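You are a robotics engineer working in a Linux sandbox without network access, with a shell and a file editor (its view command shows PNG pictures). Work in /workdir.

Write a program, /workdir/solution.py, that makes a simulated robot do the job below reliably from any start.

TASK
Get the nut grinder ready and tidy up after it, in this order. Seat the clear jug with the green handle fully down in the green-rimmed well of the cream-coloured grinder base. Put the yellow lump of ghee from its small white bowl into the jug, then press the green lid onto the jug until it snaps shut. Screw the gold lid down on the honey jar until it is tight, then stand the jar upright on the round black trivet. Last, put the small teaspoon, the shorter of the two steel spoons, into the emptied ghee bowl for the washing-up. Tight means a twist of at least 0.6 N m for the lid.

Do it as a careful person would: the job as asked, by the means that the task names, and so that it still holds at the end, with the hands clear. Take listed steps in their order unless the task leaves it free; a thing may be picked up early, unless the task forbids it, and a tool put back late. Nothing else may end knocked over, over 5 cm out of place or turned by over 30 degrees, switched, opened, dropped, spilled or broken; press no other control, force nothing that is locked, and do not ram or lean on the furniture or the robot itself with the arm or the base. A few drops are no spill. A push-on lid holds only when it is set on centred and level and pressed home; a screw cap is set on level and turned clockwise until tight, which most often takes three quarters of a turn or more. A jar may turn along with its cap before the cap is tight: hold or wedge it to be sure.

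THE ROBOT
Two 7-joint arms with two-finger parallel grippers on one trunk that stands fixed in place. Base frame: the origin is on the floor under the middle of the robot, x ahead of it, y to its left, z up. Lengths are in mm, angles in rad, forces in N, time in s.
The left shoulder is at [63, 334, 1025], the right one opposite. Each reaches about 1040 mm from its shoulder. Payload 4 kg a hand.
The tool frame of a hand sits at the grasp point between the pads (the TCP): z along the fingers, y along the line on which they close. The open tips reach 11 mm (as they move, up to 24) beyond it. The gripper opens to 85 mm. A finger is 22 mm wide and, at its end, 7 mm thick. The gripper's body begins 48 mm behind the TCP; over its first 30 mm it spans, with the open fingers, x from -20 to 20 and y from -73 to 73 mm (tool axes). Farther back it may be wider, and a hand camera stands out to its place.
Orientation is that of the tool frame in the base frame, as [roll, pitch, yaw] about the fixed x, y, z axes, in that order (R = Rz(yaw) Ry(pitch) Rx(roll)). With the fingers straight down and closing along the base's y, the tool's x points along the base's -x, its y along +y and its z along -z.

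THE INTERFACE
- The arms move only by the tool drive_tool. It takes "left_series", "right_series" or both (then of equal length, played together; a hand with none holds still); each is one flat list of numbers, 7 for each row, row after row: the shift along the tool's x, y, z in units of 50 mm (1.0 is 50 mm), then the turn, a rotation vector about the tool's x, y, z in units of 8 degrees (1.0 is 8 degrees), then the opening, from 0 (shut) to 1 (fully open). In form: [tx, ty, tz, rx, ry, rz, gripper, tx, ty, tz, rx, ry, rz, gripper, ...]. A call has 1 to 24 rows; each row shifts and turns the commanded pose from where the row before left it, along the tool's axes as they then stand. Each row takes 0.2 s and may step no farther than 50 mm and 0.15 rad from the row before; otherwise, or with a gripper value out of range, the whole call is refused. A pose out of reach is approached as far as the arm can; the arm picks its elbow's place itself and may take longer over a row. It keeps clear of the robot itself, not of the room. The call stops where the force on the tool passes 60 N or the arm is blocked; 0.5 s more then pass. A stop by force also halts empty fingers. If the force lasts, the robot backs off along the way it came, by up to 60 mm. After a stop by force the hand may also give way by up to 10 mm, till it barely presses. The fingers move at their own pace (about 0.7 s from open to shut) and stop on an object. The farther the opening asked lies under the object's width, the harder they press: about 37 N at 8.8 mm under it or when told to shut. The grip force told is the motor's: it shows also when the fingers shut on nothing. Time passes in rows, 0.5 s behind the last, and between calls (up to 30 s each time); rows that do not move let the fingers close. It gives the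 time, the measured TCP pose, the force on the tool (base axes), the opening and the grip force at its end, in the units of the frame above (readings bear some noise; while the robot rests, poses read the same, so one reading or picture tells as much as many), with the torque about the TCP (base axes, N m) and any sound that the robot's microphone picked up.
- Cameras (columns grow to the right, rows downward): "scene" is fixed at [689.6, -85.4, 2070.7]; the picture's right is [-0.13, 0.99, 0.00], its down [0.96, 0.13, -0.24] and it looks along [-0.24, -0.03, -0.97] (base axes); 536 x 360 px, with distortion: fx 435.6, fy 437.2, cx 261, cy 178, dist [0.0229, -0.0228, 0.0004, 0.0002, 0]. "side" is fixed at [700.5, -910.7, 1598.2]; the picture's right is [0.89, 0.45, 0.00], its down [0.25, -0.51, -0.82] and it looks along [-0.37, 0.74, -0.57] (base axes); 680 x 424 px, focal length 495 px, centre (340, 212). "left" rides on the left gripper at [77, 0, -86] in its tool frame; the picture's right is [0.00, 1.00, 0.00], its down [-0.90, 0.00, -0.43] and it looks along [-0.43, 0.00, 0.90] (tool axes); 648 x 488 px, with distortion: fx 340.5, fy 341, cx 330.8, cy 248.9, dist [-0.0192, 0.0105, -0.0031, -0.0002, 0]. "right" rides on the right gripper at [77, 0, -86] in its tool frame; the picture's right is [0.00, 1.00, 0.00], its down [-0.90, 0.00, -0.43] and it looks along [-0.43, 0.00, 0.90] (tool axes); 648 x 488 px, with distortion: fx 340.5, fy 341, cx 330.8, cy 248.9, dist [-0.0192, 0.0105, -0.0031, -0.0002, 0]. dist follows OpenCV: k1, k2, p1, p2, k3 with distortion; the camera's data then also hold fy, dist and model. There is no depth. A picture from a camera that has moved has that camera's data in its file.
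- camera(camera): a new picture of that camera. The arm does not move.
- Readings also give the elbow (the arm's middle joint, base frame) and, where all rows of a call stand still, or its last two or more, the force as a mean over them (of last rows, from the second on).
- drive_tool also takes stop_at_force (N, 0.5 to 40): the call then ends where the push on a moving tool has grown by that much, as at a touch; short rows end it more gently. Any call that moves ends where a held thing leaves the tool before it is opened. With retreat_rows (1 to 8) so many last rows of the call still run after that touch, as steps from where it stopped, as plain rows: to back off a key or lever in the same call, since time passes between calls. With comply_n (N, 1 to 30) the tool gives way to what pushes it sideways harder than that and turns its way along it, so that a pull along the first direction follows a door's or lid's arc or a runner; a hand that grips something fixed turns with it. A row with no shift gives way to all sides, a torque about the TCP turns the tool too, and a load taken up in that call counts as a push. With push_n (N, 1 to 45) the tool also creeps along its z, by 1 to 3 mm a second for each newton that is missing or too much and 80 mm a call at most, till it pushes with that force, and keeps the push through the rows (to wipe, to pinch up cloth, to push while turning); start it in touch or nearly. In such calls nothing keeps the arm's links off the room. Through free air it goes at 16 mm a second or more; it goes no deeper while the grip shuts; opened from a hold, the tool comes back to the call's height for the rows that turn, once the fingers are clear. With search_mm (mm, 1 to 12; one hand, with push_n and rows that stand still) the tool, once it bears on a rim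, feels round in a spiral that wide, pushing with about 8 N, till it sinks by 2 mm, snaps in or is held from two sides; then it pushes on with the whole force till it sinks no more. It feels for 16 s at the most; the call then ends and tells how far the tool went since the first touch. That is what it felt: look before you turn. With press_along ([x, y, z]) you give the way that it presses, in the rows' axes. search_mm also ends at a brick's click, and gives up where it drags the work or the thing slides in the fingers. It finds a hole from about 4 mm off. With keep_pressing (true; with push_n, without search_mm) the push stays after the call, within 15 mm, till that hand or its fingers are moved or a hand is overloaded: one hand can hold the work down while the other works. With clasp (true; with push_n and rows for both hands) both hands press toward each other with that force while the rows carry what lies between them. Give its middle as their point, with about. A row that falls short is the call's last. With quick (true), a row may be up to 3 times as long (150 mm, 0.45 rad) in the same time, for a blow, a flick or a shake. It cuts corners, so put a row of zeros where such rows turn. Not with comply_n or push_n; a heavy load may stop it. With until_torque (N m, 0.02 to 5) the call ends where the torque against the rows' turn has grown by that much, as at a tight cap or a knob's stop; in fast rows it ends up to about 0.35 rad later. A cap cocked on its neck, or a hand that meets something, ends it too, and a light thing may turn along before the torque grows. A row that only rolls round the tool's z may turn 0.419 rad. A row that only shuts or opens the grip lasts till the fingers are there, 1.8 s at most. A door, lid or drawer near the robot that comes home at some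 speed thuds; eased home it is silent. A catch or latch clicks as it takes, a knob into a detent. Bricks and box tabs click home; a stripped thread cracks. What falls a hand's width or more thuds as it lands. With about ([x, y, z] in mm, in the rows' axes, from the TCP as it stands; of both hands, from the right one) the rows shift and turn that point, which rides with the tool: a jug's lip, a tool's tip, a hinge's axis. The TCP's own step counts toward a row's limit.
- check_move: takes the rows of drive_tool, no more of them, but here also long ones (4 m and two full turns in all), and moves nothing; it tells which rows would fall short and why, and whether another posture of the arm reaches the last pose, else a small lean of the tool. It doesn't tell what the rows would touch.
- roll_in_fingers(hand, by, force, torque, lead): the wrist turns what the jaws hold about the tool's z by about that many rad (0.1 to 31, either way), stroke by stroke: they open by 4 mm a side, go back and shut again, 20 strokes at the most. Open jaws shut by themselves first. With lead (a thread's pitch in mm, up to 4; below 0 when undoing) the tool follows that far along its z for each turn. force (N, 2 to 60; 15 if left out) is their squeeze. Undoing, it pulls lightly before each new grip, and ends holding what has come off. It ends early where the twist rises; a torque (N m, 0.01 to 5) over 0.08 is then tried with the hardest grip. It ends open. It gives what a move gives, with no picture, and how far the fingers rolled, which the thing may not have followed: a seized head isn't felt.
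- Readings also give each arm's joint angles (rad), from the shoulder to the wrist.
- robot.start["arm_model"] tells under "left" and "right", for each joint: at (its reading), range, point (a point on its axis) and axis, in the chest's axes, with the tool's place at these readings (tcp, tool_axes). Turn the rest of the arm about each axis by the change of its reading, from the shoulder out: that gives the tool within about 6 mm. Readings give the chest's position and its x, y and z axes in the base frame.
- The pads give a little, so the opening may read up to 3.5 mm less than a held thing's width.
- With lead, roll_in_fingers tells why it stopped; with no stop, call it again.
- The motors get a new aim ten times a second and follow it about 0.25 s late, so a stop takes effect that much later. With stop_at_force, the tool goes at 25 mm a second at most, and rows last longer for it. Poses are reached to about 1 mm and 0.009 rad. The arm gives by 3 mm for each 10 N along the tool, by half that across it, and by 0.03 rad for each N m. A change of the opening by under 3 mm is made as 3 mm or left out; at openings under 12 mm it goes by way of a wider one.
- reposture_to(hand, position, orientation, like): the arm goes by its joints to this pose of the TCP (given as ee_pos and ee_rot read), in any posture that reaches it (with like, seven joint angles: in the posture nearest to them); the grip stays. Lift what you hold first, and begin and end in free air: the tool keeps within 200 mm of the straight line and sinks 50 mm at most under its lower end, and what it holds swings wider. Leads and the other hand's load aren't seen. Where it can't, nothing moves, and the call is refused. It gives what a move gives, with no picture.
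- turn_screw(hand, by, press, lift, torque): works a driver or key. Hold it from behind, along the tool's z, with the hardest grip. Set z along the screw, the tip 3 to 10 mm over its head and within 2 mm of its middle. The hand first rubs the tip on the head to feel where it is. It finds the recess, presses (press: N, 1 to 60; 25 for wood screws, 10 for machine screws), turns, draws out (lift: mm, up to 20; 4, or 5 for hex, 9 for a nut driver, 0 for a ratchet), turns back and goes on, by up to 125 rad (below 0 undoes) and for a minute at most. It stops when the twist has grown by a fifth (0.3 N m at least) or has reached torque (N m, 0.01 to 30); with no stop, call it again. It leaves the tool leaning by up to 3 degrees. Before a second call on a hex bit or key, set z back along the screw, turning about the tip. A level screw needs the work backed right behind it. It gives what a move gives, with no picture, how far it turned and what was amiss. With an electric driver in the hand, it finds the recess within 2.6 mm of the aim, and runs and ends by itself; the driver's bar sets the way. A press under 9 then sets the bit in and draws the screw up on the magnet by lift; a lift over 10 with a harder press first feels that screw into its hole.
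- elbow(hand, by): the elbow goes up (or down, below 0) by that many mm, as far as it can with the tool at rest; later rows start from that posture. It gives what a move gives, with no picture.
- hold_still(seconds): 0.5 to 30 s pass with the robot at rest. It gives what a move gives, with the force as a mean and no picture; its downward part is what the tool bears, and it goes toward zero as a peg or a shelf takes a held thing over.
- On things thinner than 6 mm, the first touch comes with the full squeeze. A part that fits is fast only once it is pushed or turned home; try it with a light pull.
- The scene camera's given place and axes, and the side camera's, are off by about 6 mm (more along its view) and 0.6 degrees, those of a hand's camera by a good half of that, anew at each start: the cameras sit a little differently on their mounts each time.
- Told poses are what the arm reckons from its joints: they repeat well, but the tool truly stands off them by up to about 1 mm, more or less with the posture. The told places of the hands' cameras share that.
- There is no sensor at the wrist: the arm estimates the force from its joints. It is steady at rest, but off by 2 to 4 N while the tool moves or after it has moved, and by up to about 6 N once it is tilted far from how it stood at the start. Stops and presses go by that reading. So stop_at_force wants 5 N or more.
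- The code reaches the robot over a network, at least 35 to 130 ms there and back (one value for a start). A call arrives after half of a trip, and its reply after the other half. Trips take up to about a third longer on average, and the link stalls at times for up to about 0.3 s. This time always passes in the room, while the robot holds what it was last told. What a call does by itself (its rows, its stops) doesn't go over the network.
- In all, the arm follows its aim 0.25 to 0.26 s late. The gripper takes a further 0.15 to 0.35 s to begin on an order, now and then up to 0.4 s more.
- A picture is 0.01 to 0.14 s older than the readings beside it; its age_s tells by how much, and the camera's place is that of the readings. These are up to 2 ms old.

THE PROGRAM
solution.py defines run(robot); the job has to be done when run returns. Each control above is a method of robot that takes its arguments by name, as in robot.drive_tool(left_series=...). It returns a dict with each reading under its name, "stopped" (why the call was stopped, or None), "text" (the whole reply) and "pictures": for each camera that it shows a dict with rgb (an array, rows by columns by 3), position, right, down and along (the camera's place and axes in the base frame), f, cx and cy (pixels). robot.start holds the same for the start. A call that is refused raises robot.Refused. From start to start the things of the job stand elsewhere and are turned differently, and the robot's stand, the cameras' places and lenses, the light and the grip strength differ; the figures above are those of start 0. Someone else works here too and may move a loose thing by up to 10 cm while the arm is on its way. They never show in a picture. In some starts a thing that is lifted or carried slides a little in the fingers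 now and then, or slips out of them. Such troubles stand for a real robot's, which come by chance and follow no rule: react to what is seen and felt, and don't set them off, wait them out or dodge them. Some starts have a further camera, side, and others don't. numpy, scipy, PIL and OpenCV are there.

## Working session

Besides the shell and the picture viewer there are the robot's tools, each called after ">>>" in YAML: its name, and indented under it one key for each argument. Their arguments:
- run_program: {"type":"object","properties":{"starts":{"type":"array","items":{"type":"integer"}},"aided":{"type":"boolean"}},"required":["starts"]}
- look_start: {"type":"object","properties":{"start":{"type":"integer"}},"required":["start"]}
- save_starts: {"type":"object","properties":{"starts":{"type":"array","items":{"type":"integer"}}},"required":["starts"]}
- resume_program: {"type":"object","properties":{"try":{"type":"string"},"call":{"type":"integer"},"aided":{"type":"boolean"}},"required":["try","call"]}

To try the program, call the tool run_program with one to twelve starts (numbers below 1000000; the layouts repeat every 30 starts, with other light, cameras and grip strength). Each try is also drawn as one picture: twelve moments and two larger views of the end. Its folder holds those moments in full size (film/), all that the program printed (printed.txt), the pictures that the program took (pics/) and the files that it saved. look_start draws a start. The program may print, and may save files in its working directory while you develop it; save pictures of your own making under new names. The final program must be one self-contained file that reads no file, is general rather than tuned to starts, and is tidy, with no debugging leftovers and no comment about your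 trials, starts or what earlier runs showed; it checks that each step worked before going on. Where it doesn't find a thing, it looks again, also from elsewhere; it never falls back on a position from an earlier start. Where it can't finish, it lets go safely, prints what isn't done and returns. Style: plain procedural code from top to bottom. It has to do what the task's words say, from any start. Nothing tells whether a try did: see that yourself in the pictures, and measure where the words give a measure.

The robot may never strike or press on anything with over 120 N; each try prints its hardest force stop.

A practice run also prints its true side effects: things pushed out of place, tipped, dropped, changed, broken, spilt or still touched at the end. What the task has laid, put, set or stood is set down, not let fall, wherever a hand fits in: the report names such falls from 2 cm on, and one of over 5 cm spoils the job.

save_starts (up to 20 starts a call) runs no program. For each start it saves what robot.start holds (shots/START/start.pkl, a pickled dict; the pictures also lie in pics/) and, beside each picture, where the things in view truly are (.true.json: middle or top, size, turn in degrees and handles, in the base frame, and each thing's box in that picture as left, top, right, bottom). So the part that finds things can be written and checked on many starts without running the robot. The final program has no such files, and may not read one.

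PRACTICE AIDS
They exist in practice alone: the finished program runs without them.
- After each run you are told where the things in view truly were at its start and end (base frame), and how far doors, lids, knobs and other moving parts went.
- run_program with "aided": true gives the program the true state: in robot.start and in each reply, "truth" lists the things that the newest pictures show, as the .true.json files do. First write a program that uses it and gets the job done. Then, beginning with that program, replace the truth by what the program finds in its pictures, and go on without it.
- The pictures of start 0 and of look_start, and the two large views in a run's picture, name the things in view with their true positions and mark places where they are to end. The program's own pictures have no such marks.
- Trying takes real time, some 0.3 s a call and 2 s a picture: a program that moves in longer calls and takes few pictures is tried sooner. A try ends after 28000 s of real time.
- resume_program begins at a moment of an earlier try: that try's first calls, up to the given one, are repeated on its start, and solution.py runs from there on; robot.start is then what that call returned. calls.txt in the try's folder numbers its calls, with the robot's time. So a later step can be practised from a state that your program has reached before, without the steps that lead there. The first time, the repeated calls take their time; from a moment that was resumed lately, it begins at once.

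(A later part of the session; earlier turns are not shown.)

```bash
cd /workdir; wc dev/final.py; cat dev/dbg.sh; cat dev/shim.py; sed -n 1,330p dev/final.py
```

```text
 1129  6703 50004 dev/final.py
cat /workdir/dev/final.py /workdir/dev/shim.py > /workdir/solution.py


# ---- development shim
import pickle
_log = open("log.txt", "w")
def print(*a):
    _log.write(" ".join(str(x) for x in a) + "\n"); _log.flush()
np.set_printoptions(suppress=True, precision=1, linewidth=200)
T = {}; D = {"n": 0, "t": 0}
TN = {'well':'grinder well','green lid':'grinder lid','gold lid':'lid','trivet':'trivet','jar':'honey jar','honey':'honey jar','jug':'grinder jug','bowl':'ghee bowl','ghee':'ghee lump','teaspoon':'teaspoon'}
def _tru(name):
    t = T.get(TN[name])
    if not t: return np.full(3, np.nan)
    c = np.array(t.get("centre", t.get("top")), float)
    if name == "jug": c[:2] -= 21.6 * unit(t["yaw"])
    return c
_note = note
def note(r):
    for t in r.get("truth") or []: T[t["name"]] = t
    D["t"] = r.get("time"); D["r"] = r
    return _note(r)
_drive = drive
def drive(hand, rows, **o):
    r = _drive(hand, rows, **o)
    extra = [l[:110] for l in r["text"].split("\n") if not l.startswith(("left_", "right_", "time", "chest", "left joints", "right joints", "truth", "head"))]
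    print(f"{r['time']} {hand[0]} n{len(rows)} {r[hand+'_ee_pos']} F{r[hand+'_force']} w{r[hand+'_grip_width']} f{r[hand+'_finger_force']} tw{twist():.2f} J{np.round(r[hand+'_joint angles'],1).tolist()} {extra or ''}")
    return r
_take_view = take_view
def take_view(hand):
    import sys
    v = _take_view(hand)
    f = sys._getframe(1); names = []
    while f and len(names) < 5: names.append(f.f_code.co_name); f = f.f_back
    tag = next((n for n in names if n in ("survey", "follow", "confirm", "watch")), names[0] if names[0] not in ("view_from",) else "look")
    pic = dict(D["r"]["pictures"][hand]); pic.update(pose=pose(hand), hand=hand, width=S[hand + "_grip_width"], truth=dict(T), seat=S["seat"].get(hand))
    D["n"] += 1
    pickle.dump(pic, open(f"{D['n']:03d}_{tag}.pkl", "wb"))
    return v
def _show(kind, f):
    print(f"  FIT {kind} #{D['n']} {f['name']} {f['xy']} foot {f['foot']} turn {f['turn']:.0f} score {f['score']:.2f} err {f['xy'] - _tru(f['name'])[:2]}")
_best_fit, _refine = best_fit, refine
def best_fit(views, *a):
    D["in"] = True; f = _best_fit(views, *a); D["in"] = False
    _show("survey" if len(views) > 1 else "look", f); return f
def refine(*a):
    f = _refine(*a)
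    if not D.get("in"): _show("close", f)
    return f
def _held(fn, name):
    def g(view, foot, axes):
        f, a = fn(view, foot, axes)
        p, R = view["tool"]; t = T.get(TN[name]) or {"size": [0, 0, 0], "tilt": None}
        print(f"  HELD {name} slid {f - foot} turned {np.degrees(turn_between(axes, a))} err {p + R @ (f + a[:, 2] * t['size'][2] / 2) - _tru(name)} tilt {t['tilt']}")
        return f, a
    return g
held_jug, held_lid = _held(held_jug, "jug"), _held(held_lid, "green lid")
_area_of = area_of
def area_of(*a):
    x = _area_of(*a); print(f"  AREA {a[1]} {x:.0f}"); return x
_take_posture = take_posture
def take_posture(hand, *a, **k):
    _take_posture(hand, *a, **k); print("  POSTURE", hand, S[hand + "_joint angles"])
def _step(fn):
    def g():
        print("=====", fn.__name__); return fn()
    return g
STEPS = [(_step(f), t) for f, t in STEPS]
"""Gets the nut grinder ready and tidies up after it.

Lengths are in mm and angles in degrees unless said otherwise. Things are found with the hand cameras, by fitting
their known outlines and colours to the pictures. Each step first looks whether its work is done and acts only if it
is not, so running a step again both checks and mends it.
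"""
import cv2
import numpy as np
from numpy.linalg import norm
from scipy.optimize import least_squares
from scipy.spatial.transform import Rotation

TABLE = 900.0                       # height of the counter
HIGH = TABLE + 265                  # a hand travels over everything at this height
EYE = TABLE + 380                   # a hand camera looks down from this height
COUNTER = (np.array([560.0, 0.0]), np.array([330.0, 660.0]))    # middle and half size of the part that is searched
SHOULDER = {"left": np.array([60.0, 330.0, 1025.0]), "right": np.array([60.0, -330.0, 1025.0])}
OTHER = {"left": "right", "right": "left"}
CAMERA = np.array([77.0, 0.0, -86.0])                           # in the tool's frame
DOWNWARD = np.diag([1.0, -1.0, -1.0])
UP = np.array([0.0, 0.0, 1.0])
TIGHT = 0.9                         # N m: the twist asked for, and a margin for the reading

# The feet of things that stand on others, as heights over the counter.
IN_WELL, ON_JUG, ON_JAR, ON_TRIVET = 74, 175, 87, 18

# rings: (height, radius) of round edges. patches: (height, inner radius, outer radius, colour, weight).
# feet: the heights at which the thing may stand. sure: the least score for a view from straight above.
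# close: the least score and the greatest offset for a half hidden view from close by.
THINGS = {
    "well": dict(rings=[(87, 66.7), (87, 61.3)],
                 patches=[(87, 0, 14, "green", 0.5), (87, 45, 64, "green", 0.5), (87, 71, 76, "green", -0.5)],
                 feet=[0], sure=1.4),
    "jug": dict(rings=[(110, 62.5), (110, 59.8)], patches=[],
                feet=[0, IN_WELL, IN_WELL + 7, IN_WELL + 14], sure=0.68, close=(0.15, 6)),
    "ghee": dict(rings=[], patches=[(28, 0, 19, "yellow", 0.6), (28, 0, 28, "yellow", 0.6), (28, 36, 46, "yellow", -1)],
                 feet=[0], sure=0.5, close=(0.4, 12)),
    "green lid": dict(rings=[(11.5, 66.6), (34, 16.7)], patches=[(11, 35, 63, "green", 0.7), (35, 0, 13, "green", -0.7)],
                      feet=[0, ON_JUG, ON_JUG + 5, ON_JUG + 10], sure=0.95, close=(0.7, 4)),
    "gold lid": dict(rings=[(13, 28.8), (13, 13.8)], patches=[(13, 18, 28, "gold", 0.7), (13, 35, 42, "gold", -0.7)],
                     feet=[0, ON_TRIVET, ON_JAR, ON_JAR + ON_TRIVET], sure=0.95, close=(0.6, 3.5)),
    "jar": dict(rings=[(96, 25.5), (96, 23.5), (60, 35.5)], patches=[(55, 0, 18, "red", 0.25), (55, 42, 52, "red", -0.25)],
                feet=[0]),
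    "honey": dict(rings=[(85, 21.7)], patches=[(85, 0, 21, "red", 0.7), (85, 23, 27, "red", -0.7)],
                  feet=[0], sure=0.9, close=(0.7, 4)),
    "trivet": dict(rings=[(17, 79.6), (17, 71.6)], patches=[(17, 73, 78, "grey", 0.3)], feet=[0], sure=0.75),
    "bowl": dict(rings=[(49.5, 58.2)], patches=[(49, 46, 55, "white", 0.3), (15, 0, 20, "white", 0.7)], feet=[0], sure=1.4),
    "teaspoon": dict(feet=[0], sure=0.95, close=(0.5, 5)),
}
# Half the teaspoon's width along its length, from the end of its handle to its tip.
SPOON = np.array([[-69.5, -68, -64, -50, -20, 0, 20, 24, 27, 32, 38, 46, 54, 61, 67, 70],
                  [0, 3, 4.5, 4.5, 3.5, 2.7, 2.4, 3.2, 8, 11.7, 13.7, 14.6, 13.3, 10.5, 6, 0]]).T
LONG_SPOON = 1.35                   # the other spoon's size, as a multiple of the teaspoon's

S = {}                              # the robot, its latest readings and all that has been found out


class Setback(Exception):
    """Something was not as it should be, and the step has to begin again."""


class Slipped(Setback):
    """The fingers no longer feel what they held."""


# ------------------------------------------------------------------------------------------------------- geometry

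def rotvec(v):
    return Rotation.from_rotvec(np.asarray(v, float)).as_matrix()


def about_z(degrees):
    return rotvec(np.radians(degrees) * UP)


def turn_between(R0, R1):
    return Rotation.from_matrix(R1 @ R0.T).as_rotvec()


def wrap(degrees):
    return (degrees + 180.0) % 360.0 - 180.0


def unit(degrees):
    return np.stack([np.cos(np.radians(degrees)), np.sin(np.radians(degrees))], -1)


def angle(v):
    return np.degrees(np.arctan2(v[1], v[0]))


def at(xy, z):
    xy = np.asarray(xy, float)[..., :2]
    return np.concatenate([xy, np.full(xy.shape[:-1] + (1,), z, float)], -1)


def grid(centre, half, step):
    nx, ny = np.round(np.broadcast_to(half, 2) / step)
    return centre + step * np.stack(np.meshgrid(np.arange(-nx, nx + 1), np.arange(-ny, ny + 1), indexing="ij"), -1)


# ------------------------------------------------------------------------------------------------------- pictures

def above(x, limit, soft):
    return np.clip((x - limit) / soft + 0.5, 0.0, 1.0)


def blur(image, sigma):
    return cv2.GaussianBlur(image, (0, 0), sigma)


def colour_maps(rgb):
    """For each colour that tells things apart, how much of it each pixel has, from 0 to 1."""
    r, g, b = cv2.split(blur(rgb, 1.0) + 4)
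    tint, warmth = np.log(g * g / (r * b)), np.log(r / b)
    yellow = above(tint, 0.29, 0.08) * above(tint - 0.47 * warmth, 0, 0.08) * above(r - b, 62, 20)
    burnt_out = above(np.minimum(r, g), 248, 8) * above(blur(yellow, 9), 0.12, 0.08)
    return {"yellow": np.maximum(yellow, burnt_out),
            "green": above(tint, 0.22, 0.08) * above(-warmth, -0.52, 0.12) * above(g, 55, 20),
            "gold": above(tint, 0.3, 0.15) * above(warmth, 0.7, 0.2) * above(g, 55, 30),
            "white": above(-abs(tint - 0.05), -0.17, 0.08) * above(-warmth, -0.42, 0.15) * above(g, 95, 40),
            "grey": above(-abs(tint), -0.12, 0.08) * above(-warmth, -0.3, 0.15) * above(-g, -150, 60),
            "steel": above(-abs(tint), -0.17, 0.1) * above(-warmth, -0.36, 0.2) * above(b, 62, 40),
            "red": above(-tint, 0.2, 0.2),
            "streaked": above(abs(np.log(g / blur(g, 3))), 0.07, 0.02)}


def make_view(picture, tool, opening, seat):
    """A hand camera's picture as layers, with NaN where the fingers hide the room, and the camera's data."""
    u, _, vt = np.linalg.svd(np.array([picture["right"], picture["down"], picture["along"]], float))
    view = reseated({"told": (np.array(picture["position"], float), u @ vt), "tool": tool,
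                     "f": np.array([picture["f"], picture.get("fy", picture["f"])], float),
                     "c": np.array([picture["cx"], picture["cy"]], float),
                     "dist": np.array(picture.get("dist", np.zeros(5)), float)}, seat)
    rgb = np.asarray(picture["rgb"], np.float32)
    sight = rays(view, np.stack(np.meshgrid(np.arange(rgb.shape[1]), np.arange(rgb.shape[0])), -1)) @ tool[1]
    eye = (view["at"] - tool[0]) @ tool[1]
    hidden = np.zeros(rgb.shape[:2], bool)
    for x in (13, -13):
        _, y, z = np.moveaxis(eye + sight * ((x - eye[0]) / np.minimum(sight[..., :1], -1e-3)), -1, 0)
        out = abs(y) - opening / 2
        hidden |= (z < 27 - opening / 7) & (out > -2.5) & (out < 15 + 1.5 * np.maximum(10 - z, 0))
    hidden |= z < -32
    for name, layer in {"log": np.log(rgb + 12), **colour_maps(rgb)}.items():
        view[name] = layer.astype(np.float32)
        view[name][hidden] = np.nan
    return view


def reseated(view, seat):
    """The view with its camera shifted and turned by the error of its mount."""
    position, axes = view["told"]
    return {**view, "at": position + seat[:3] @ axes, "axes": rotvec(seat[3:]) @ axes}


def distort(n, d):
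    x, y = n[..., 0], n[..., 1]
    r2 = np.minimum(x * x + y * y, 2.5)
    k = 1 + r2 * (d[0] + r2 * (d[1] + r2 * d[4]))
    return np.stack([x * k + 2 * d[2] * x * y + d[3] * (r2 + 2 * x * x),
                     y * k + d[2] * (r2 + 2 * y * y) + 2 * d[3] * x * y], -1)


def project(view, points):
    q = (points - view["at"]) @ view["axes"].T
    return distort(np.clip(q[..., :2] / np.maximum(q[..., 2:], 1e-3), -5, 5), view["dist"]) * view["f"] + view["c"]


def rays(view, pixels):
    n = seen = (pixels - view["c"]) / view["f"]
    for _ in range(3):
        n = n + seen - distort(n, view["dist"])
    return at(n, 1.0) @ view["axes"]


def on_plane(view, sight, point, normal):
    return view["at"] + sight * ((point - view["at"]) @ normal / (sight @ normal))[..., None]


def sample(view, layer, points):
    """A layer of the view at a 2-D array of points in the room; NaN where they are not seen."""
    pixels = project(view, points).astype(np.float32)
    return cv2.remap(view[layer], pixels[..., 0], pixels[..., 1], cv2.INTER_LINEAR, borderValue=(np.nan,) * 4)


def area_of(view, layer, centre, radius, height):
    """How many square mm of a level disc have a colour."""
    cells = grid(centre, radius, 1.0)
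    return np.nansum(sample(view, layer, at(cells, TABLE + height))[norm(cells - centre, axis=-1) < radius])


def peak(score):
    """Row and column of the best score, to a fraction of a cell."""
    i, j = np.unravel_index(score[1:-1, 1:-1].argmax(), np.array(score.shape) - 2)
    near = score[i:i + 3, j:j + 3]
    slope = np.array([near[2, 1] - near[0, 1], near[1, 2] - near[1, 0]]) / 2
    bow = 2 * near[1, 1] - np.array([near[2, 1] + near[0, 1], near[1, 2] + near[1, 0]])
    return np.array([i, j]) + 1 + np.clip(slope / np.maximum(bow, 1e-9), -1, 1)


def stone_matches(views, centre, reach):
    """Rows of two views' numbers and the pixels at which they show the same spot of the stone counter."""
    points = at(grid(centre, 330, 1.0), TABLE)
    stone = []
    for view in views:
        tone = sample(view, "log", points)
        dark = cv2.blur((tone.max(-1) < np.log(160)).astype(np.float32), (49, 49)) > 0.995
        brown = cv2.blur(np.nan_to_num(tone[..., 0] - tone[..., 2]), (37, 37)) > 0.08
        red = np.nan_to_num(tone[..., 0], nan=4.0)
        stone.append((blur(red, 1.2) - blur(red, 6), dark & brown))
    found = []
    wide = 18 + reach
    for a, (first, bare_a) in enumerate(stone):
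        for b, (second, bare_b) in enumerate(stone[:a]):
            for i, j in 40 + 24 * np.argwhere((bare_a & bare_b)[40:-40:24, 40:-40:24]):
                score = cv2.matchTemplate(second[i - wide:i + wide + 1, j - wide:j + wide + 1],
                                          first[i - 18:i + 19, j - 18:j + 19], cv2.TM_CCOEFF_NORMED)
                if score[1:-1, 1:-1].max() >= max(0.7, score.max()):
                    there = points[i, j] + at(peak(score) - reach, 0)
                    found.append([a, b, *project(views[a], points[i, j]), *project(views[b], there)])
    return np.array(found).reshape(-1, 6)


def seat_misfit(seat, views, pairs, spread):
    gap = np.zeros((len(pairs), 3))
    for k, view in enumerate(reseated(view, seat) for view in views):
        first, second = pairs[:, 0] == k, pairs[:, 1] == k
        gap[first] += on_plane(view, rays(view, pairs[first, 2:4]), TABLE * UP, UP)
        gap[second] -= on_plane(view, rays(view, pairs[second, 4:6]), TABLE * UP, UP)
    return np.concatenate([gap[:, :2].ravel(), 0.7 * seat / spread])


def find_seat(views, centre):
    """The error of a hand camera's mount: the one with which its views agree about the counter."""
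    spread = np.array([2.5, 2.5, 3.5, 0.005, 0.005, 0.005])
    seat = np.zeros(6)
    for reach in (18, 4):
        pairs = stone_matches([reseated(view, seat) for view in views], centre, reach)
        seat = least_squares(seat_misfit, seat, args=(views, pairs, spread), loss="soft_l1", f_scale=0.7,
                             x_scale=spread).x
    return seat


# ------------------------------------------------------------------------------------------------- finding things

def edge_layers(image, faint):
    """Cosine and sine of twice the direction across the edges, fading where they are faint, and a layer of ones."""
    down, right = (cv2.Sobel(image, -1, *order) / 8 for order in ((0, 1), (1, 0)))
    strength = (down ** 2 + right ** 2).sum(-1) + faint ** 2
    return np.dstack([(down ** 2 - right ** 2).sum(-1), 2 * (down * right).sum(-1), strength]) / strength[..., None]


def edge_field(views, points, step):
    """The edge layers at a level grid of points, summed over the views."""
    total = 0
    for view in views:
        pixels_per_step = step * view["f"][0] / norm(points - view["at"], axis=-1)
        total += np.nan_to_num(edge_layers(sample(view, "log", points), 0.1 * np.minimum(pixels_per_step, 1.0)))
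    return total.astype(np.float32)


def colour_field(views, points, colour):
    """A colour at the points, summed over the views, and the count of views that see each."""
    values = np.array([sample(view, colour, points) for view in views])
    return np.dstack([np.nansum(values, 0), np.isfinite(values).sum(0)]).astype(np.float32)


def gather(field, kernels):
    """Mean of a field under its kernels. Its last layer counts the views; what is little seen counts little."""
    sums = [cv2.filter2D(field[..., k], -1, kernel.astype(np.float32), borderType=cv2.BORDER_CONSTANT)
            for k, kernel in enumerate(kernels)]
    return sum(sums[:-1]) / np.maximum(sums[-1], 0.35 * sums[-1] + 0.45 * kernels[-1].sum())


def round_score(views, name, cells, step, foot):
    """How well a round thing fits the views, for each cell as its middle."""
    rings = THINGS[name]["rings"]
    score = 0
    for height in sorted({h for h, _ in rings}):
        radii = [r for h, r in rings if h == height]
        offset = grid(np.zeros(2), max(radii) + 2 * step, step)
        band = sum(np.maximum(1 - abs(norm(offset, axis=-1) - r) / step, 0) for r in radii)
        twice = 2 * np.arctan2(offset[..., 1], offset[..., 0])
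        field = edge_field(views, at(cells, TABLE + foot + height), step)
        score += gather(field, [band * np.cos(twice), band * np.sin(twice), band]) * len(radii) / len(rings)
    for height, inner, outer, colour, weight in THINGS[name]["patches"]:
        radius = norm(grid(np.zeros(2), outer, step), axis=-1)
        band = (radius >= inner) & (radius <= outer)
        score += weight * gather(colour_field(views, at(cells, TABLE + foot + height), colour), [band, band])
    return score


def handle_of(views, centre, foot):
    """Direction of the jug's green handle, and how plainly it shows."""
    points = at(centre + unit(np.arange(360))[:, None] * np.arange(68, 92, 2)[:, None], TABLE + foot + 93)
    green, seen = colour_field(views, points, "green").sum(1).T
    bar = sum(np.roll(green / np.maximum(seen, 6), k) for k in range(-3, 4)) / 7
    score = bar - np.maximum(np.roll(bar, 12), np.roll(bar, -12))
    return float(score.argmax()), score.max()


def spoon_kernels(turn, step, size):
    """Kernels for a spoon with its head along turn: three for its outline, and two for its contrast."""
    outline = size * np.concatenate([SPOON, SPOON[-2:0:-1] * [1, -1]]) @ np.array([unit(turn), unit(turn + 90)])
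    n = int(80 * size / step)
    body = cv2.fillPoly(np.zeros((6 * n + 3, 6 * n + 3), np.uint8),
                        [np.round(3 * outline[:, ::-1] / step + 3 * n + 1).astype(np.int32)], 1)
    depth = cv2.distanceTransform(body, cv2.DIST_L2, 5) - cv2.distanceTransform(1 - body, cv2.DIST_L2, 5)
    depth = blur(depth, 2)[1::3, 1::3] * step / 3
    twice = 2 * np.arctan2(*np.gradient(depth)[::-1])
    edge = np.maximum(1 - abs(depth) / step, 0)
    inside, beside = (part / part.sum() for part in (depth > 0.5, abs(depth + 6) < 2.5))
    lone_edge = edge - 0.7 * edge.sum() * beside
    return [lone_edge * np.cos(twice), lone_edge * np.sin(twice), edge], [inside - beside, inside]


def spoon_score(views, cells, step, turns, size=1.0):
    """How well a spoon fits the views, for each cell as its middle, and with which of the turns."""
    points = at(cells, TABLE + 11 * size)
    edges, steel = edge_field(views, points, step), colour_field(views, points, "steel")
    best, best_turn = np.full(cells.shape[:2], -9.0), np.zeros(cells.shape[:2])
    for turn in turns:
        outline, contrast = spoon_kernels(turn, step, size)
        score = gather(edges, outline) + 0.6 * gather(steel, contrast)
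        best_turn[score > best] = turn
        best = np.maximum(best, score)
    return best, best_turn


def refine(views, guess, half):
```

```bash
cd /workdir; sed -n 330,700p dev/final.py
```

```text
def refine(views, guess, half):
    """The fit of a thing within a few mm of a guess. A fit holds name, xy, foot, turn and score."""
    name, foot, turn = guess["name"], guess["foot"], guess["turn"]
    cells = grid(guess["xy"], half + 84, 0.7)
    inner = (slice(120, -120),) * 2
    if name == "teaspoon":
        score, turns = (layer[inner] for layer in spoon_score(views, cells, 0.7, turn + np.arange(-3, 4)))
        turn = turns.flat[score.argmax()]
    else:
        score = round_score(views, name, cells, 0.7, foot)[inner]
    xy, score = cells[inner][0, 0] + 0.7 * peak(score), score.max()
    if name == "jug":
        turn, plain = handle_of(views, xy, foot)
        score += 0.5 * plain
    return {"name": name, "xy": xy, "foot": foot, "turn": turn, "score": score}


def is_lookalike(views, fit):
    """Whether a fit of the ghee is in truth the gold lid, or one of the teaspoon the long spoon."""
    if fit["name"] == "ghee":
        return refine(views, {**fit, "name": "gold lid"}, 8)["score"] > 1.1
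    if fit["name"] == "teaspoon":
        longer, _ = spoon_score(views, grid(fit["xy"], 135, 1.0), 1.0, fit["turn"] + np.arange(-4, 5, 2), LONG_SPOON)
        return longer[110:-110, 110:-110].max() > fit["score"]
    return False


def best_fit(views, name, centre, half):
    """The best fit of a thing within half of centre along x and y."""
    step = 1.5 if name == "teaspoon" else 2.0
    cells = grid(centre, half + 84, step)
    guesses = []
    for foot in THINGS[name]["feet"]:
        if name == "teaspoon":
            score, turns = spoon_score(views, cells, step, np.arange(0, 360, 4))
        else:
            score, turns = round_score(views, name, cells, step, foot), np.zeros(cells.shape[:2])
        score[(abs(cells - centre) > half).any(-1)] = -9
        tops = np.flatnonzero(score == cv2.dilate(score, np.ones((15, 15))))
        for k in tops[np.argsort(-score.flat[tops])[:25]]:
            xy = cells.reshape(-1, 2)[k]
            handle = 0.5 * handle_of(views, xy, foot)[1] if name == "jug" else 0
            guesses.append({"name": name, "xy": xy, "foot": foot, "turn": turns.flat[k], "score": score.flat[k] + handle})
    fits = [refine(views, guess, 5) for guess in sorted(guesses, key=lambda guess: -guess["score"])[:4]]
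    for fit in sorted(fits, key=lambda fit: -fit["score"]):
        if not is_lookalike(views, fit):
            return fit
    return {**fits[0], "xy": np.array(centre), "score": 0.0}


def held_jug(view, foot, axes):
    """The middle of the held jug's foot and its axes in the tool's frame, from those that it was taken with.

    It may have slid along the fingers or turned about their closing line since.
    """
    view = {**view, "edges": edge_layers(blur(view["log"], 1.0), 0.12)}
    rings = [(h, r, unit(np.linspace(0, 360, int(30 + 1.5 * r), endpoint=False)))
             for h, r in THINGS["jug"]["rings"] + [(28, 6), (3, 56.5)]]
    points = foot + np.concatenate([at(r * spokes, h) for h, r, spokes in rings]) @ axes.T
    along = np.concatenate([at(spokes[:, ::-1] * [-1, 1], 0) for _, _, spokes in rings]) @ axes.T
    p, R = view["tool"]
    best = np.array([0.0, 0.0, 8.0, 0.0])
    for spans in ([4, 1, 10, 12], [1.5, 1, 2, 3], [0.5, 0.5, 0.6, 1]):
        steps = [span * np.linspace(-1, 1, n) for span, n in zip(spans, (7, 3, 13, 17))]
        tries = best + np.stack(np.meshgrid(*steps), -1).reshape(-1, 4)
        turns = (R @ rotvec(np.radians(tries[:, 3:]) * [0, 1, 0])).transpose(0, 2, 1)
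        places = p + (tries[:, :3] @ R.T)[:, None] + points @ turns
        tangent = project(view, places + 0.2 * along @ turns) - project(view, places)
        twice = 2 * np.arctan2(-tangent[..., 1], tangent[..., 0])
        edges = sample(view, "edges", places)
        match = edges[..., 0] * np.cos(twice) + edges[..., 1] * np.sin(twice)
        seen = np.isfinite(match).sum(1)
        score = np.nansum(match, 1) / np.maximum(seen, seen.mean() + 1)
        best = tries[score.argmax()]
    if score.max() < 0.28:
        raise Setback("the jug does not sit in the fingers as it should")
    tilt = rotvec([0, np.radians(best[3]), 0])
    return best[:3] + tilt @ foot, tilt @ axes


def rim_misfit(change, view, sight, middle, axes, radius):
    middle = middle + change[:3]
    return norm(on_plane(view, sight, middle, rotvec([*change[3:], 0]) @ axes[:, 2]) - middle, axis=1) - radius


def held_lid(view, foot, axes):
    """The middle of the held green lid's foot and its axes in the tool's frame, from those that it was taken with."""
    height, radius = THINGS["green lid"]["rings"][0]
    p, R = view["tool"]
    middle, axes = p + R @ (foot + height * axes[:, 2]), R @ axes
    rows = np.arange(180)
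    for reach in (14, 6, 3):
        spokes = at(unit(2.0 * rows), 0)[:, None] @ axes.T
        points = middle + spokes * np.arange(radius - reach, radius + reach, 0.25)[:, None]
        tone = cv2.GaussianBlur(np.exp(sample(view, "log", points)), (7, 3), 1.2)
        slope = np.nan_to_num(norm(np.gradient(tone, axis=1), axis=-1))
        edge = slope.argmax(1)
        good = (sample(view, "green", points - 2.5 * spokes)[rows, edge] > 0.5) & (slope[rows, edge] > 2)
        if good.sum() < 40:
            raise Setback("the green lid does not sit in the fingers as it should")
        change = least_squares(rim_misfit, np.zeros(5), loss="cauchy", f_scale=reach / 10, x_scale=[1, 1, 1, 0.02, 0.02],
                               args=(view, points[rows, edge][good] - view["at"], middle, axes, radius)).x
        middle, axes = middle + change[:3], rotvec([*change[3:], 0]) @ axes
    return R.T @ (middle - height * axes[:, 2] - p), R.T @ axes


# --------------------------------------------------------------------------------------------------------- moving

def note(reply):
    """Keeps the readings and the sounds of a reply."""
    S.update({key: value for key, value in reply.items() if key.startswith(("left_", "right_"))})
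    S["heard"] += "".join(line for line in reply.get("text", "").splitlines() if line.startswith("heard"))
    return reply


def pose(hand):
    return np.array(S[hand + "_ee_pos"], float), Rotation.from_euler("xyz", S[hand + "_ee_rot"]).as_matrix()


def outward(hand, p):
    return angle(p[:2] - SHOULDER[hand][:2])


def orient(heading, lean=(0.0, 0.0)):
    """The tool's axes with its camera toward heading, and its fingers swung from straight down by the vector lean."""
    return rotvec(np.radians([lean[1], -lean[0], 0.0])) @ about_z(heading) @ DOWNWARD


def heading_and_lean(R):
    level = norm(R[:2, 2])
    lean = np.degrees(np.arctan2(level, -R[2, 2])) * R[:2, 2] / max(level, 1e-9)
    return angle(orient(0, lean).T @ R[:, 0] * [1, -1, -1]), lean


def wrist_of(p, R):
    return p - 309.5 * R[:, 2]


def reaches(hand, p, R):
    return norm(wrist_of(p, R) - SHOULDER[hand]) < 715


def within_reach(hand, p, R):
    """The tool's axes, leaning outward as far as the arm needs it to get to p."""
    heading, lean = heading_and_lean(R)
    for extra in range(60):
        R = orient(heading, lean + extra * unit(outward(hand, p)))
        if reaches(hand, p, R):
            break
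    return R


def rows_to(hand, p1, R1, step, turn):
    """Rows from the commanded pose to another, turning the way round that the wrist allows."""
    p0, R0 = p, R = S["aim"][hand]
    (heading0, lean0), (heading1, lean1) = heading_and_lean(R0), heading_and_lean(R1)
    out0, out1 = outward(hand, p0), outward(hand, p1)
    swing = wrap(heading1 - out1) - wrap(heading0 - out0) + wrap(out1 - out0)
    count = max(1, int(np.ceil(max(norm(p1 - p0) / step, (abs(swing) + norm(lean1 - lean0)) / turn))))
    rows = []
    for share in np.arange(1, count + 1) / count:
        q, Q = p0 + share * (p1 - p0), orient(heading0 + share * swing, lean0 + share * (lean1 - lean0))
        rows.append([*(R.T @ (q - p) / 50), *(R.T @ turn_between(R, Q) / np.radians(8)), S["opening"][hand] / 85])
        p, R = q, Q
    return rows


def drive(hand, rows, **options):
    for first in range(0, len(rows), 24):
        series = [float(x) for row in rows[first:first + 24] for x in row]
        reply = note(S["robot"].drive_tool(**{hand + "_series": series}, **options))
        if reply["stopped"]:
            S["aim"] = {each: pose(each) for each in SHOULDER}
            break
    return reply


def move(hand, p, R=None, step=45.0, turn=8.05, touch=None):
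    """Moves the tool to a pose. With touch (N) it ends at a contact, and tells whether there was one."""
    p0, R0 = S["aim"][hand]
    R = R0 if R is None else R
    reply = drive(hand, rows_to(hand, p, R, step, turn), **({"stop_at_force": touch} if touch else {}))
    p1, R1 = pose(hand)
    stopped = reply["stopped"]
    if stopped and touch and "row's line" in stopped:
        way = (p - p0) / norm(p - p0)
        S["aim"][hand] = (p0 + way * ((p1 - p0) @ way), R)
        return True
    if stopped:
        raise (Slipped if "left the tool" in stopped else Setback)(stopped)
    twist = turn_between(R, R1)
    if "out of reach" in reply["text"] and (norm(p1 - p) > 8 or norm(twist) > 0.1):
        S["aim"][hand] = (p1, R1)
        raise Setback(f"the {hand} arm fell short")
    # In free air the readings keep the reckoning of the commanded pose from drifting.
    trust = 0.25 if norm(p1 - p) < 2 and norm(S[hand + "_force"]) < 3 else 0.0
    S["aim"][hand] = (p + trust * (p1 - p), rotvec(trust * twist) @ R)
    return False


def shift(hand, by, **options):
    return move(hand, S["aim"][hand][0] + by, **options)


def grip(hand, opening):
    S["opening"][hand] = opening
    drive(hand, [[0, 0, 0, 0, 0, 0, opening / 85]])


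def rise(hand, z=HIGH, step=45.0):
    p, R = S["aim"][hand]
    if p[2] < z - 3:
        move(hand, at(p, z), within_reach(hand, at(p, z), R), step)


def travel(hand, p, R, z=HIGH, step=45.0):
    """Goes up to the height z, across, and down to a pose."""
    if norm((p - S["aim"][hand][0])[:2]) > 12:
        rise(hand, z, step)
        if p[2] < z - 3:
            move(hand, at(p, z), within_reach(hand, at(p, z), R), step)
    move(hand, p, R, step)


def take_posture(hand, p, R, sideways=False):
    """Goes by the joints to a pose, with the elbow up and the wrist bent for working downward or sideways."""
    out = np.radians(outward(hand, wrist_of(p, R)))
    first = out if hand == "right" else -out
    like = [first, 0.1, 0, 1.3, 0, 1.7, 0]
    if sideways:
        like = [first, 0.5, 0, 2.2, out - np.radians(heading_and_lean(R)[0]), -1.4, 0]
    note(S["robot"].reposture_to(hand=hand, position=p.tolist(), like=[float(x) for x in like],
                                 orientation=Rotation.from_matrix(R).as_euler("xyz").tolist()))
    S["aim"][hand] = (p, R)
    if norm(pose(hand)[0] - p) > 3:
        S["aim"][hand] = pose(hand)
        raise Setback(f"the {hand} arm did not get into its posture")


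def park(hand):
    """Takes the hand out to its side, and leaves the arm in its plain posture."""
    p = SHOULDER[hand] * [1, 1.4, 1] + [290, 0, 175]
    R = orient(outward(hand, p))
    rise(hand)
    if S[hand + "_joint angles"][5] > 0 and norm(S["aim"][hand][0] - p) > 5:
        move(hand, p, R)
    if S[hand + "_joint angles"][5] < 0 or abs(S[hand + "_joint angles"][2]) > 0.5:
        take_posture(hand, p, R)


# -------------------------------------------------------------------------------------------------------- looking

def take_view(hand):
    picture = note(S["robot"].camera(camera=hand))["pictures"][hand]
    return make_view(picture, pose(hand), S[hand + "_grip_width"], S["seat"].get(hand, np.zeros(6)))


def view_from(hand, xy, R):
    rise(hand)
    if hand not in S["taken"]:
        S["opening"][hand] = 85
    move(hand, at(xy, EYE) - R @ CAMERA, R)
    return take_view(hand)


def look(hand, xy, spin=0.0, lean=None):
    """A view from straight above a place, or from as near to that as the arm reaches."""
    out = outward(hand, xy)
    if lean is None:
        lean = np.clip((norm(xy - SHOULDER[hand][:2]) - 240) / 7, 0, 12 if hand in S["taken"] else 20)
    for back in range(0, 300, 3):
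        eye, R = xy - back * unit(out), orient(out + spin, (lean + back / 6) * unit(out))
        if reaches(hand, at(eye, EYE) - R @ CAMERA, R):
            break
    return view_from(hand, eye, R)


def survey():
    """Looks over the whole counter with both hands. The first time, it also finds how their cameras sit."""
    S["survey"] = []
    for hand, side in (("right", -1), ("left", 1)):
        park(OTHER[hand])
        views = [look(hand, np.array([x, side * y]), side * spin, lean) for x, y, spin, lean in
                 [(480, 420, 0, 15), (640, 290, 0, 20), (540, 210, 75, 12),
                  (540, 30, 0, 30), (420, 60, 0, 15), (430, 230, -75, 12)]]
        if hand not in S["seat"]:
            S["seat"][hand] = find_seat(views, np.array([520.0, side * 200.0]))
        S["survey"] += [reseated(view, S["seat"][hand]) for view in views]


def search(name):
    """Notes where the latest survey shows a thing. Bowls are alike, so the ghee's is sought only near its place."""
    region = (S["place"]["bowl"], 110) if name == "bowl" else COUNTER
    S["place"][name] = best_fit(S["survey"], "jar" if name == "honey" else name, *region)["xy"]


def follow(hand, name):
    """The fit of a thing at or near its last place as seen from straight above, with that view; or None."""
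    xy = S["place"][name]
    for _ in range(3):
        view = look(hand, xy)
        fit = best_fit([view], name, xy, 110)
        if norm(fit["xy"] - xy) < 15:
            if fit["score"] < THINGS[name]["sure"]:
                return None
            S["place"][name] = fit["xy"]
            return {**fit, "view": view}
        xy = fit["xy"]
    return None


def locate(hand, name):
    """The fit of a thing, for which the whole counter is looked over again if it is not near its last place."""
    if name not in S["place"]:
        search(name)
    park(OTHER[hand])
    fit = follow(hand, name)
    if fit is None:
        survey()
        search(name)
        park(OTHER[hand])
        fit = follow(hand, name)
    if fit is None:
        raise Setback(f"the {name} is not to be seen")
    return fit


def confirm(hand, fit):
    """Makes sure that a thing is still where it was found."""
    least, offset = THINGS[fit["name"]]["close"]
    now = refine([take_view(hand)], fit, 7)
    if now["score"] < least or norm(now["xy"] - fit["xy"]) > offset:
        raise Setback(f"the {fit['name']} is no longer where it was")


def watch(hand, name, heading):
    """The place of a thing over which the other hand stands, checked by a slanted look along heading."""
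    xy = S["place"][name]
    view = view_from(hand, xy - 190 * unit(heading), orient(heading, 35 * unit(heading)))
    if refine([view], {"name": name, "xy": xy, "foot": 0, "turn": 0}, 4)["score"] < 0.6 * THINGS[name]["sure"]:
        fit = best_fit([view], name, xy, 110)
        if fit["score"] > 0.7 * THINGS[name]["sure"]:
            S["place"][name] = fit["xy"]
    return S["place"][name]


# ------------------------------------------------------------------------------------------------------- handling

def clearance(p, R, opening):
    """How far the hand keeps from the tall things that are known."""
    parts = [(x, side * y, z) for side in (1, -1) for x, y, z in
             [(11, opening / 2 + 13, 10), (-11, opening / 2 + 13, 10), (20, opening / 2 + 34, -40),
              (-20, opening / 2 + 34, -40), (-55, 16, -83), (96, 14, -84), (82, 45, -137)]]
    body = 46 * unit(np.arange(0, 360, 45))
    points = p + np.concatenate([parts, at(body, -80), at(body, -170)]) @ R.T
    return min(np.maximum(norm(points[:, :2] - xy, axis=1) - radius, points[:, 2] - TABLE - top).min()
               for xy, radius, top in S["tall"].values())


def best_grasp(options, opening):
    """Of options (cost, p, R, ...), the cheapest that keeps clear of tall things and has not been barred before."""
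    costs = []
    for cost, p, R, *_ in options:
        barred = sum(norm(p - q) < 25 and norm(turn_between(R, Q)) < 0.3 for q, Q in S["barred"])
        costs.append(cost + 20 * max(0, 12 - clearance(p, R, opening)) + 200 * barred)
    return options[int(np.argmin(costs))][1:]


def upright_grasp(hand, p, opening):
    """The tool's axes for taking a round thing at p from above."""
    options = [(abs(spin), p, within_reach(hand, p + 55 * UP, orient(outward(hand, p) + spin)))
```

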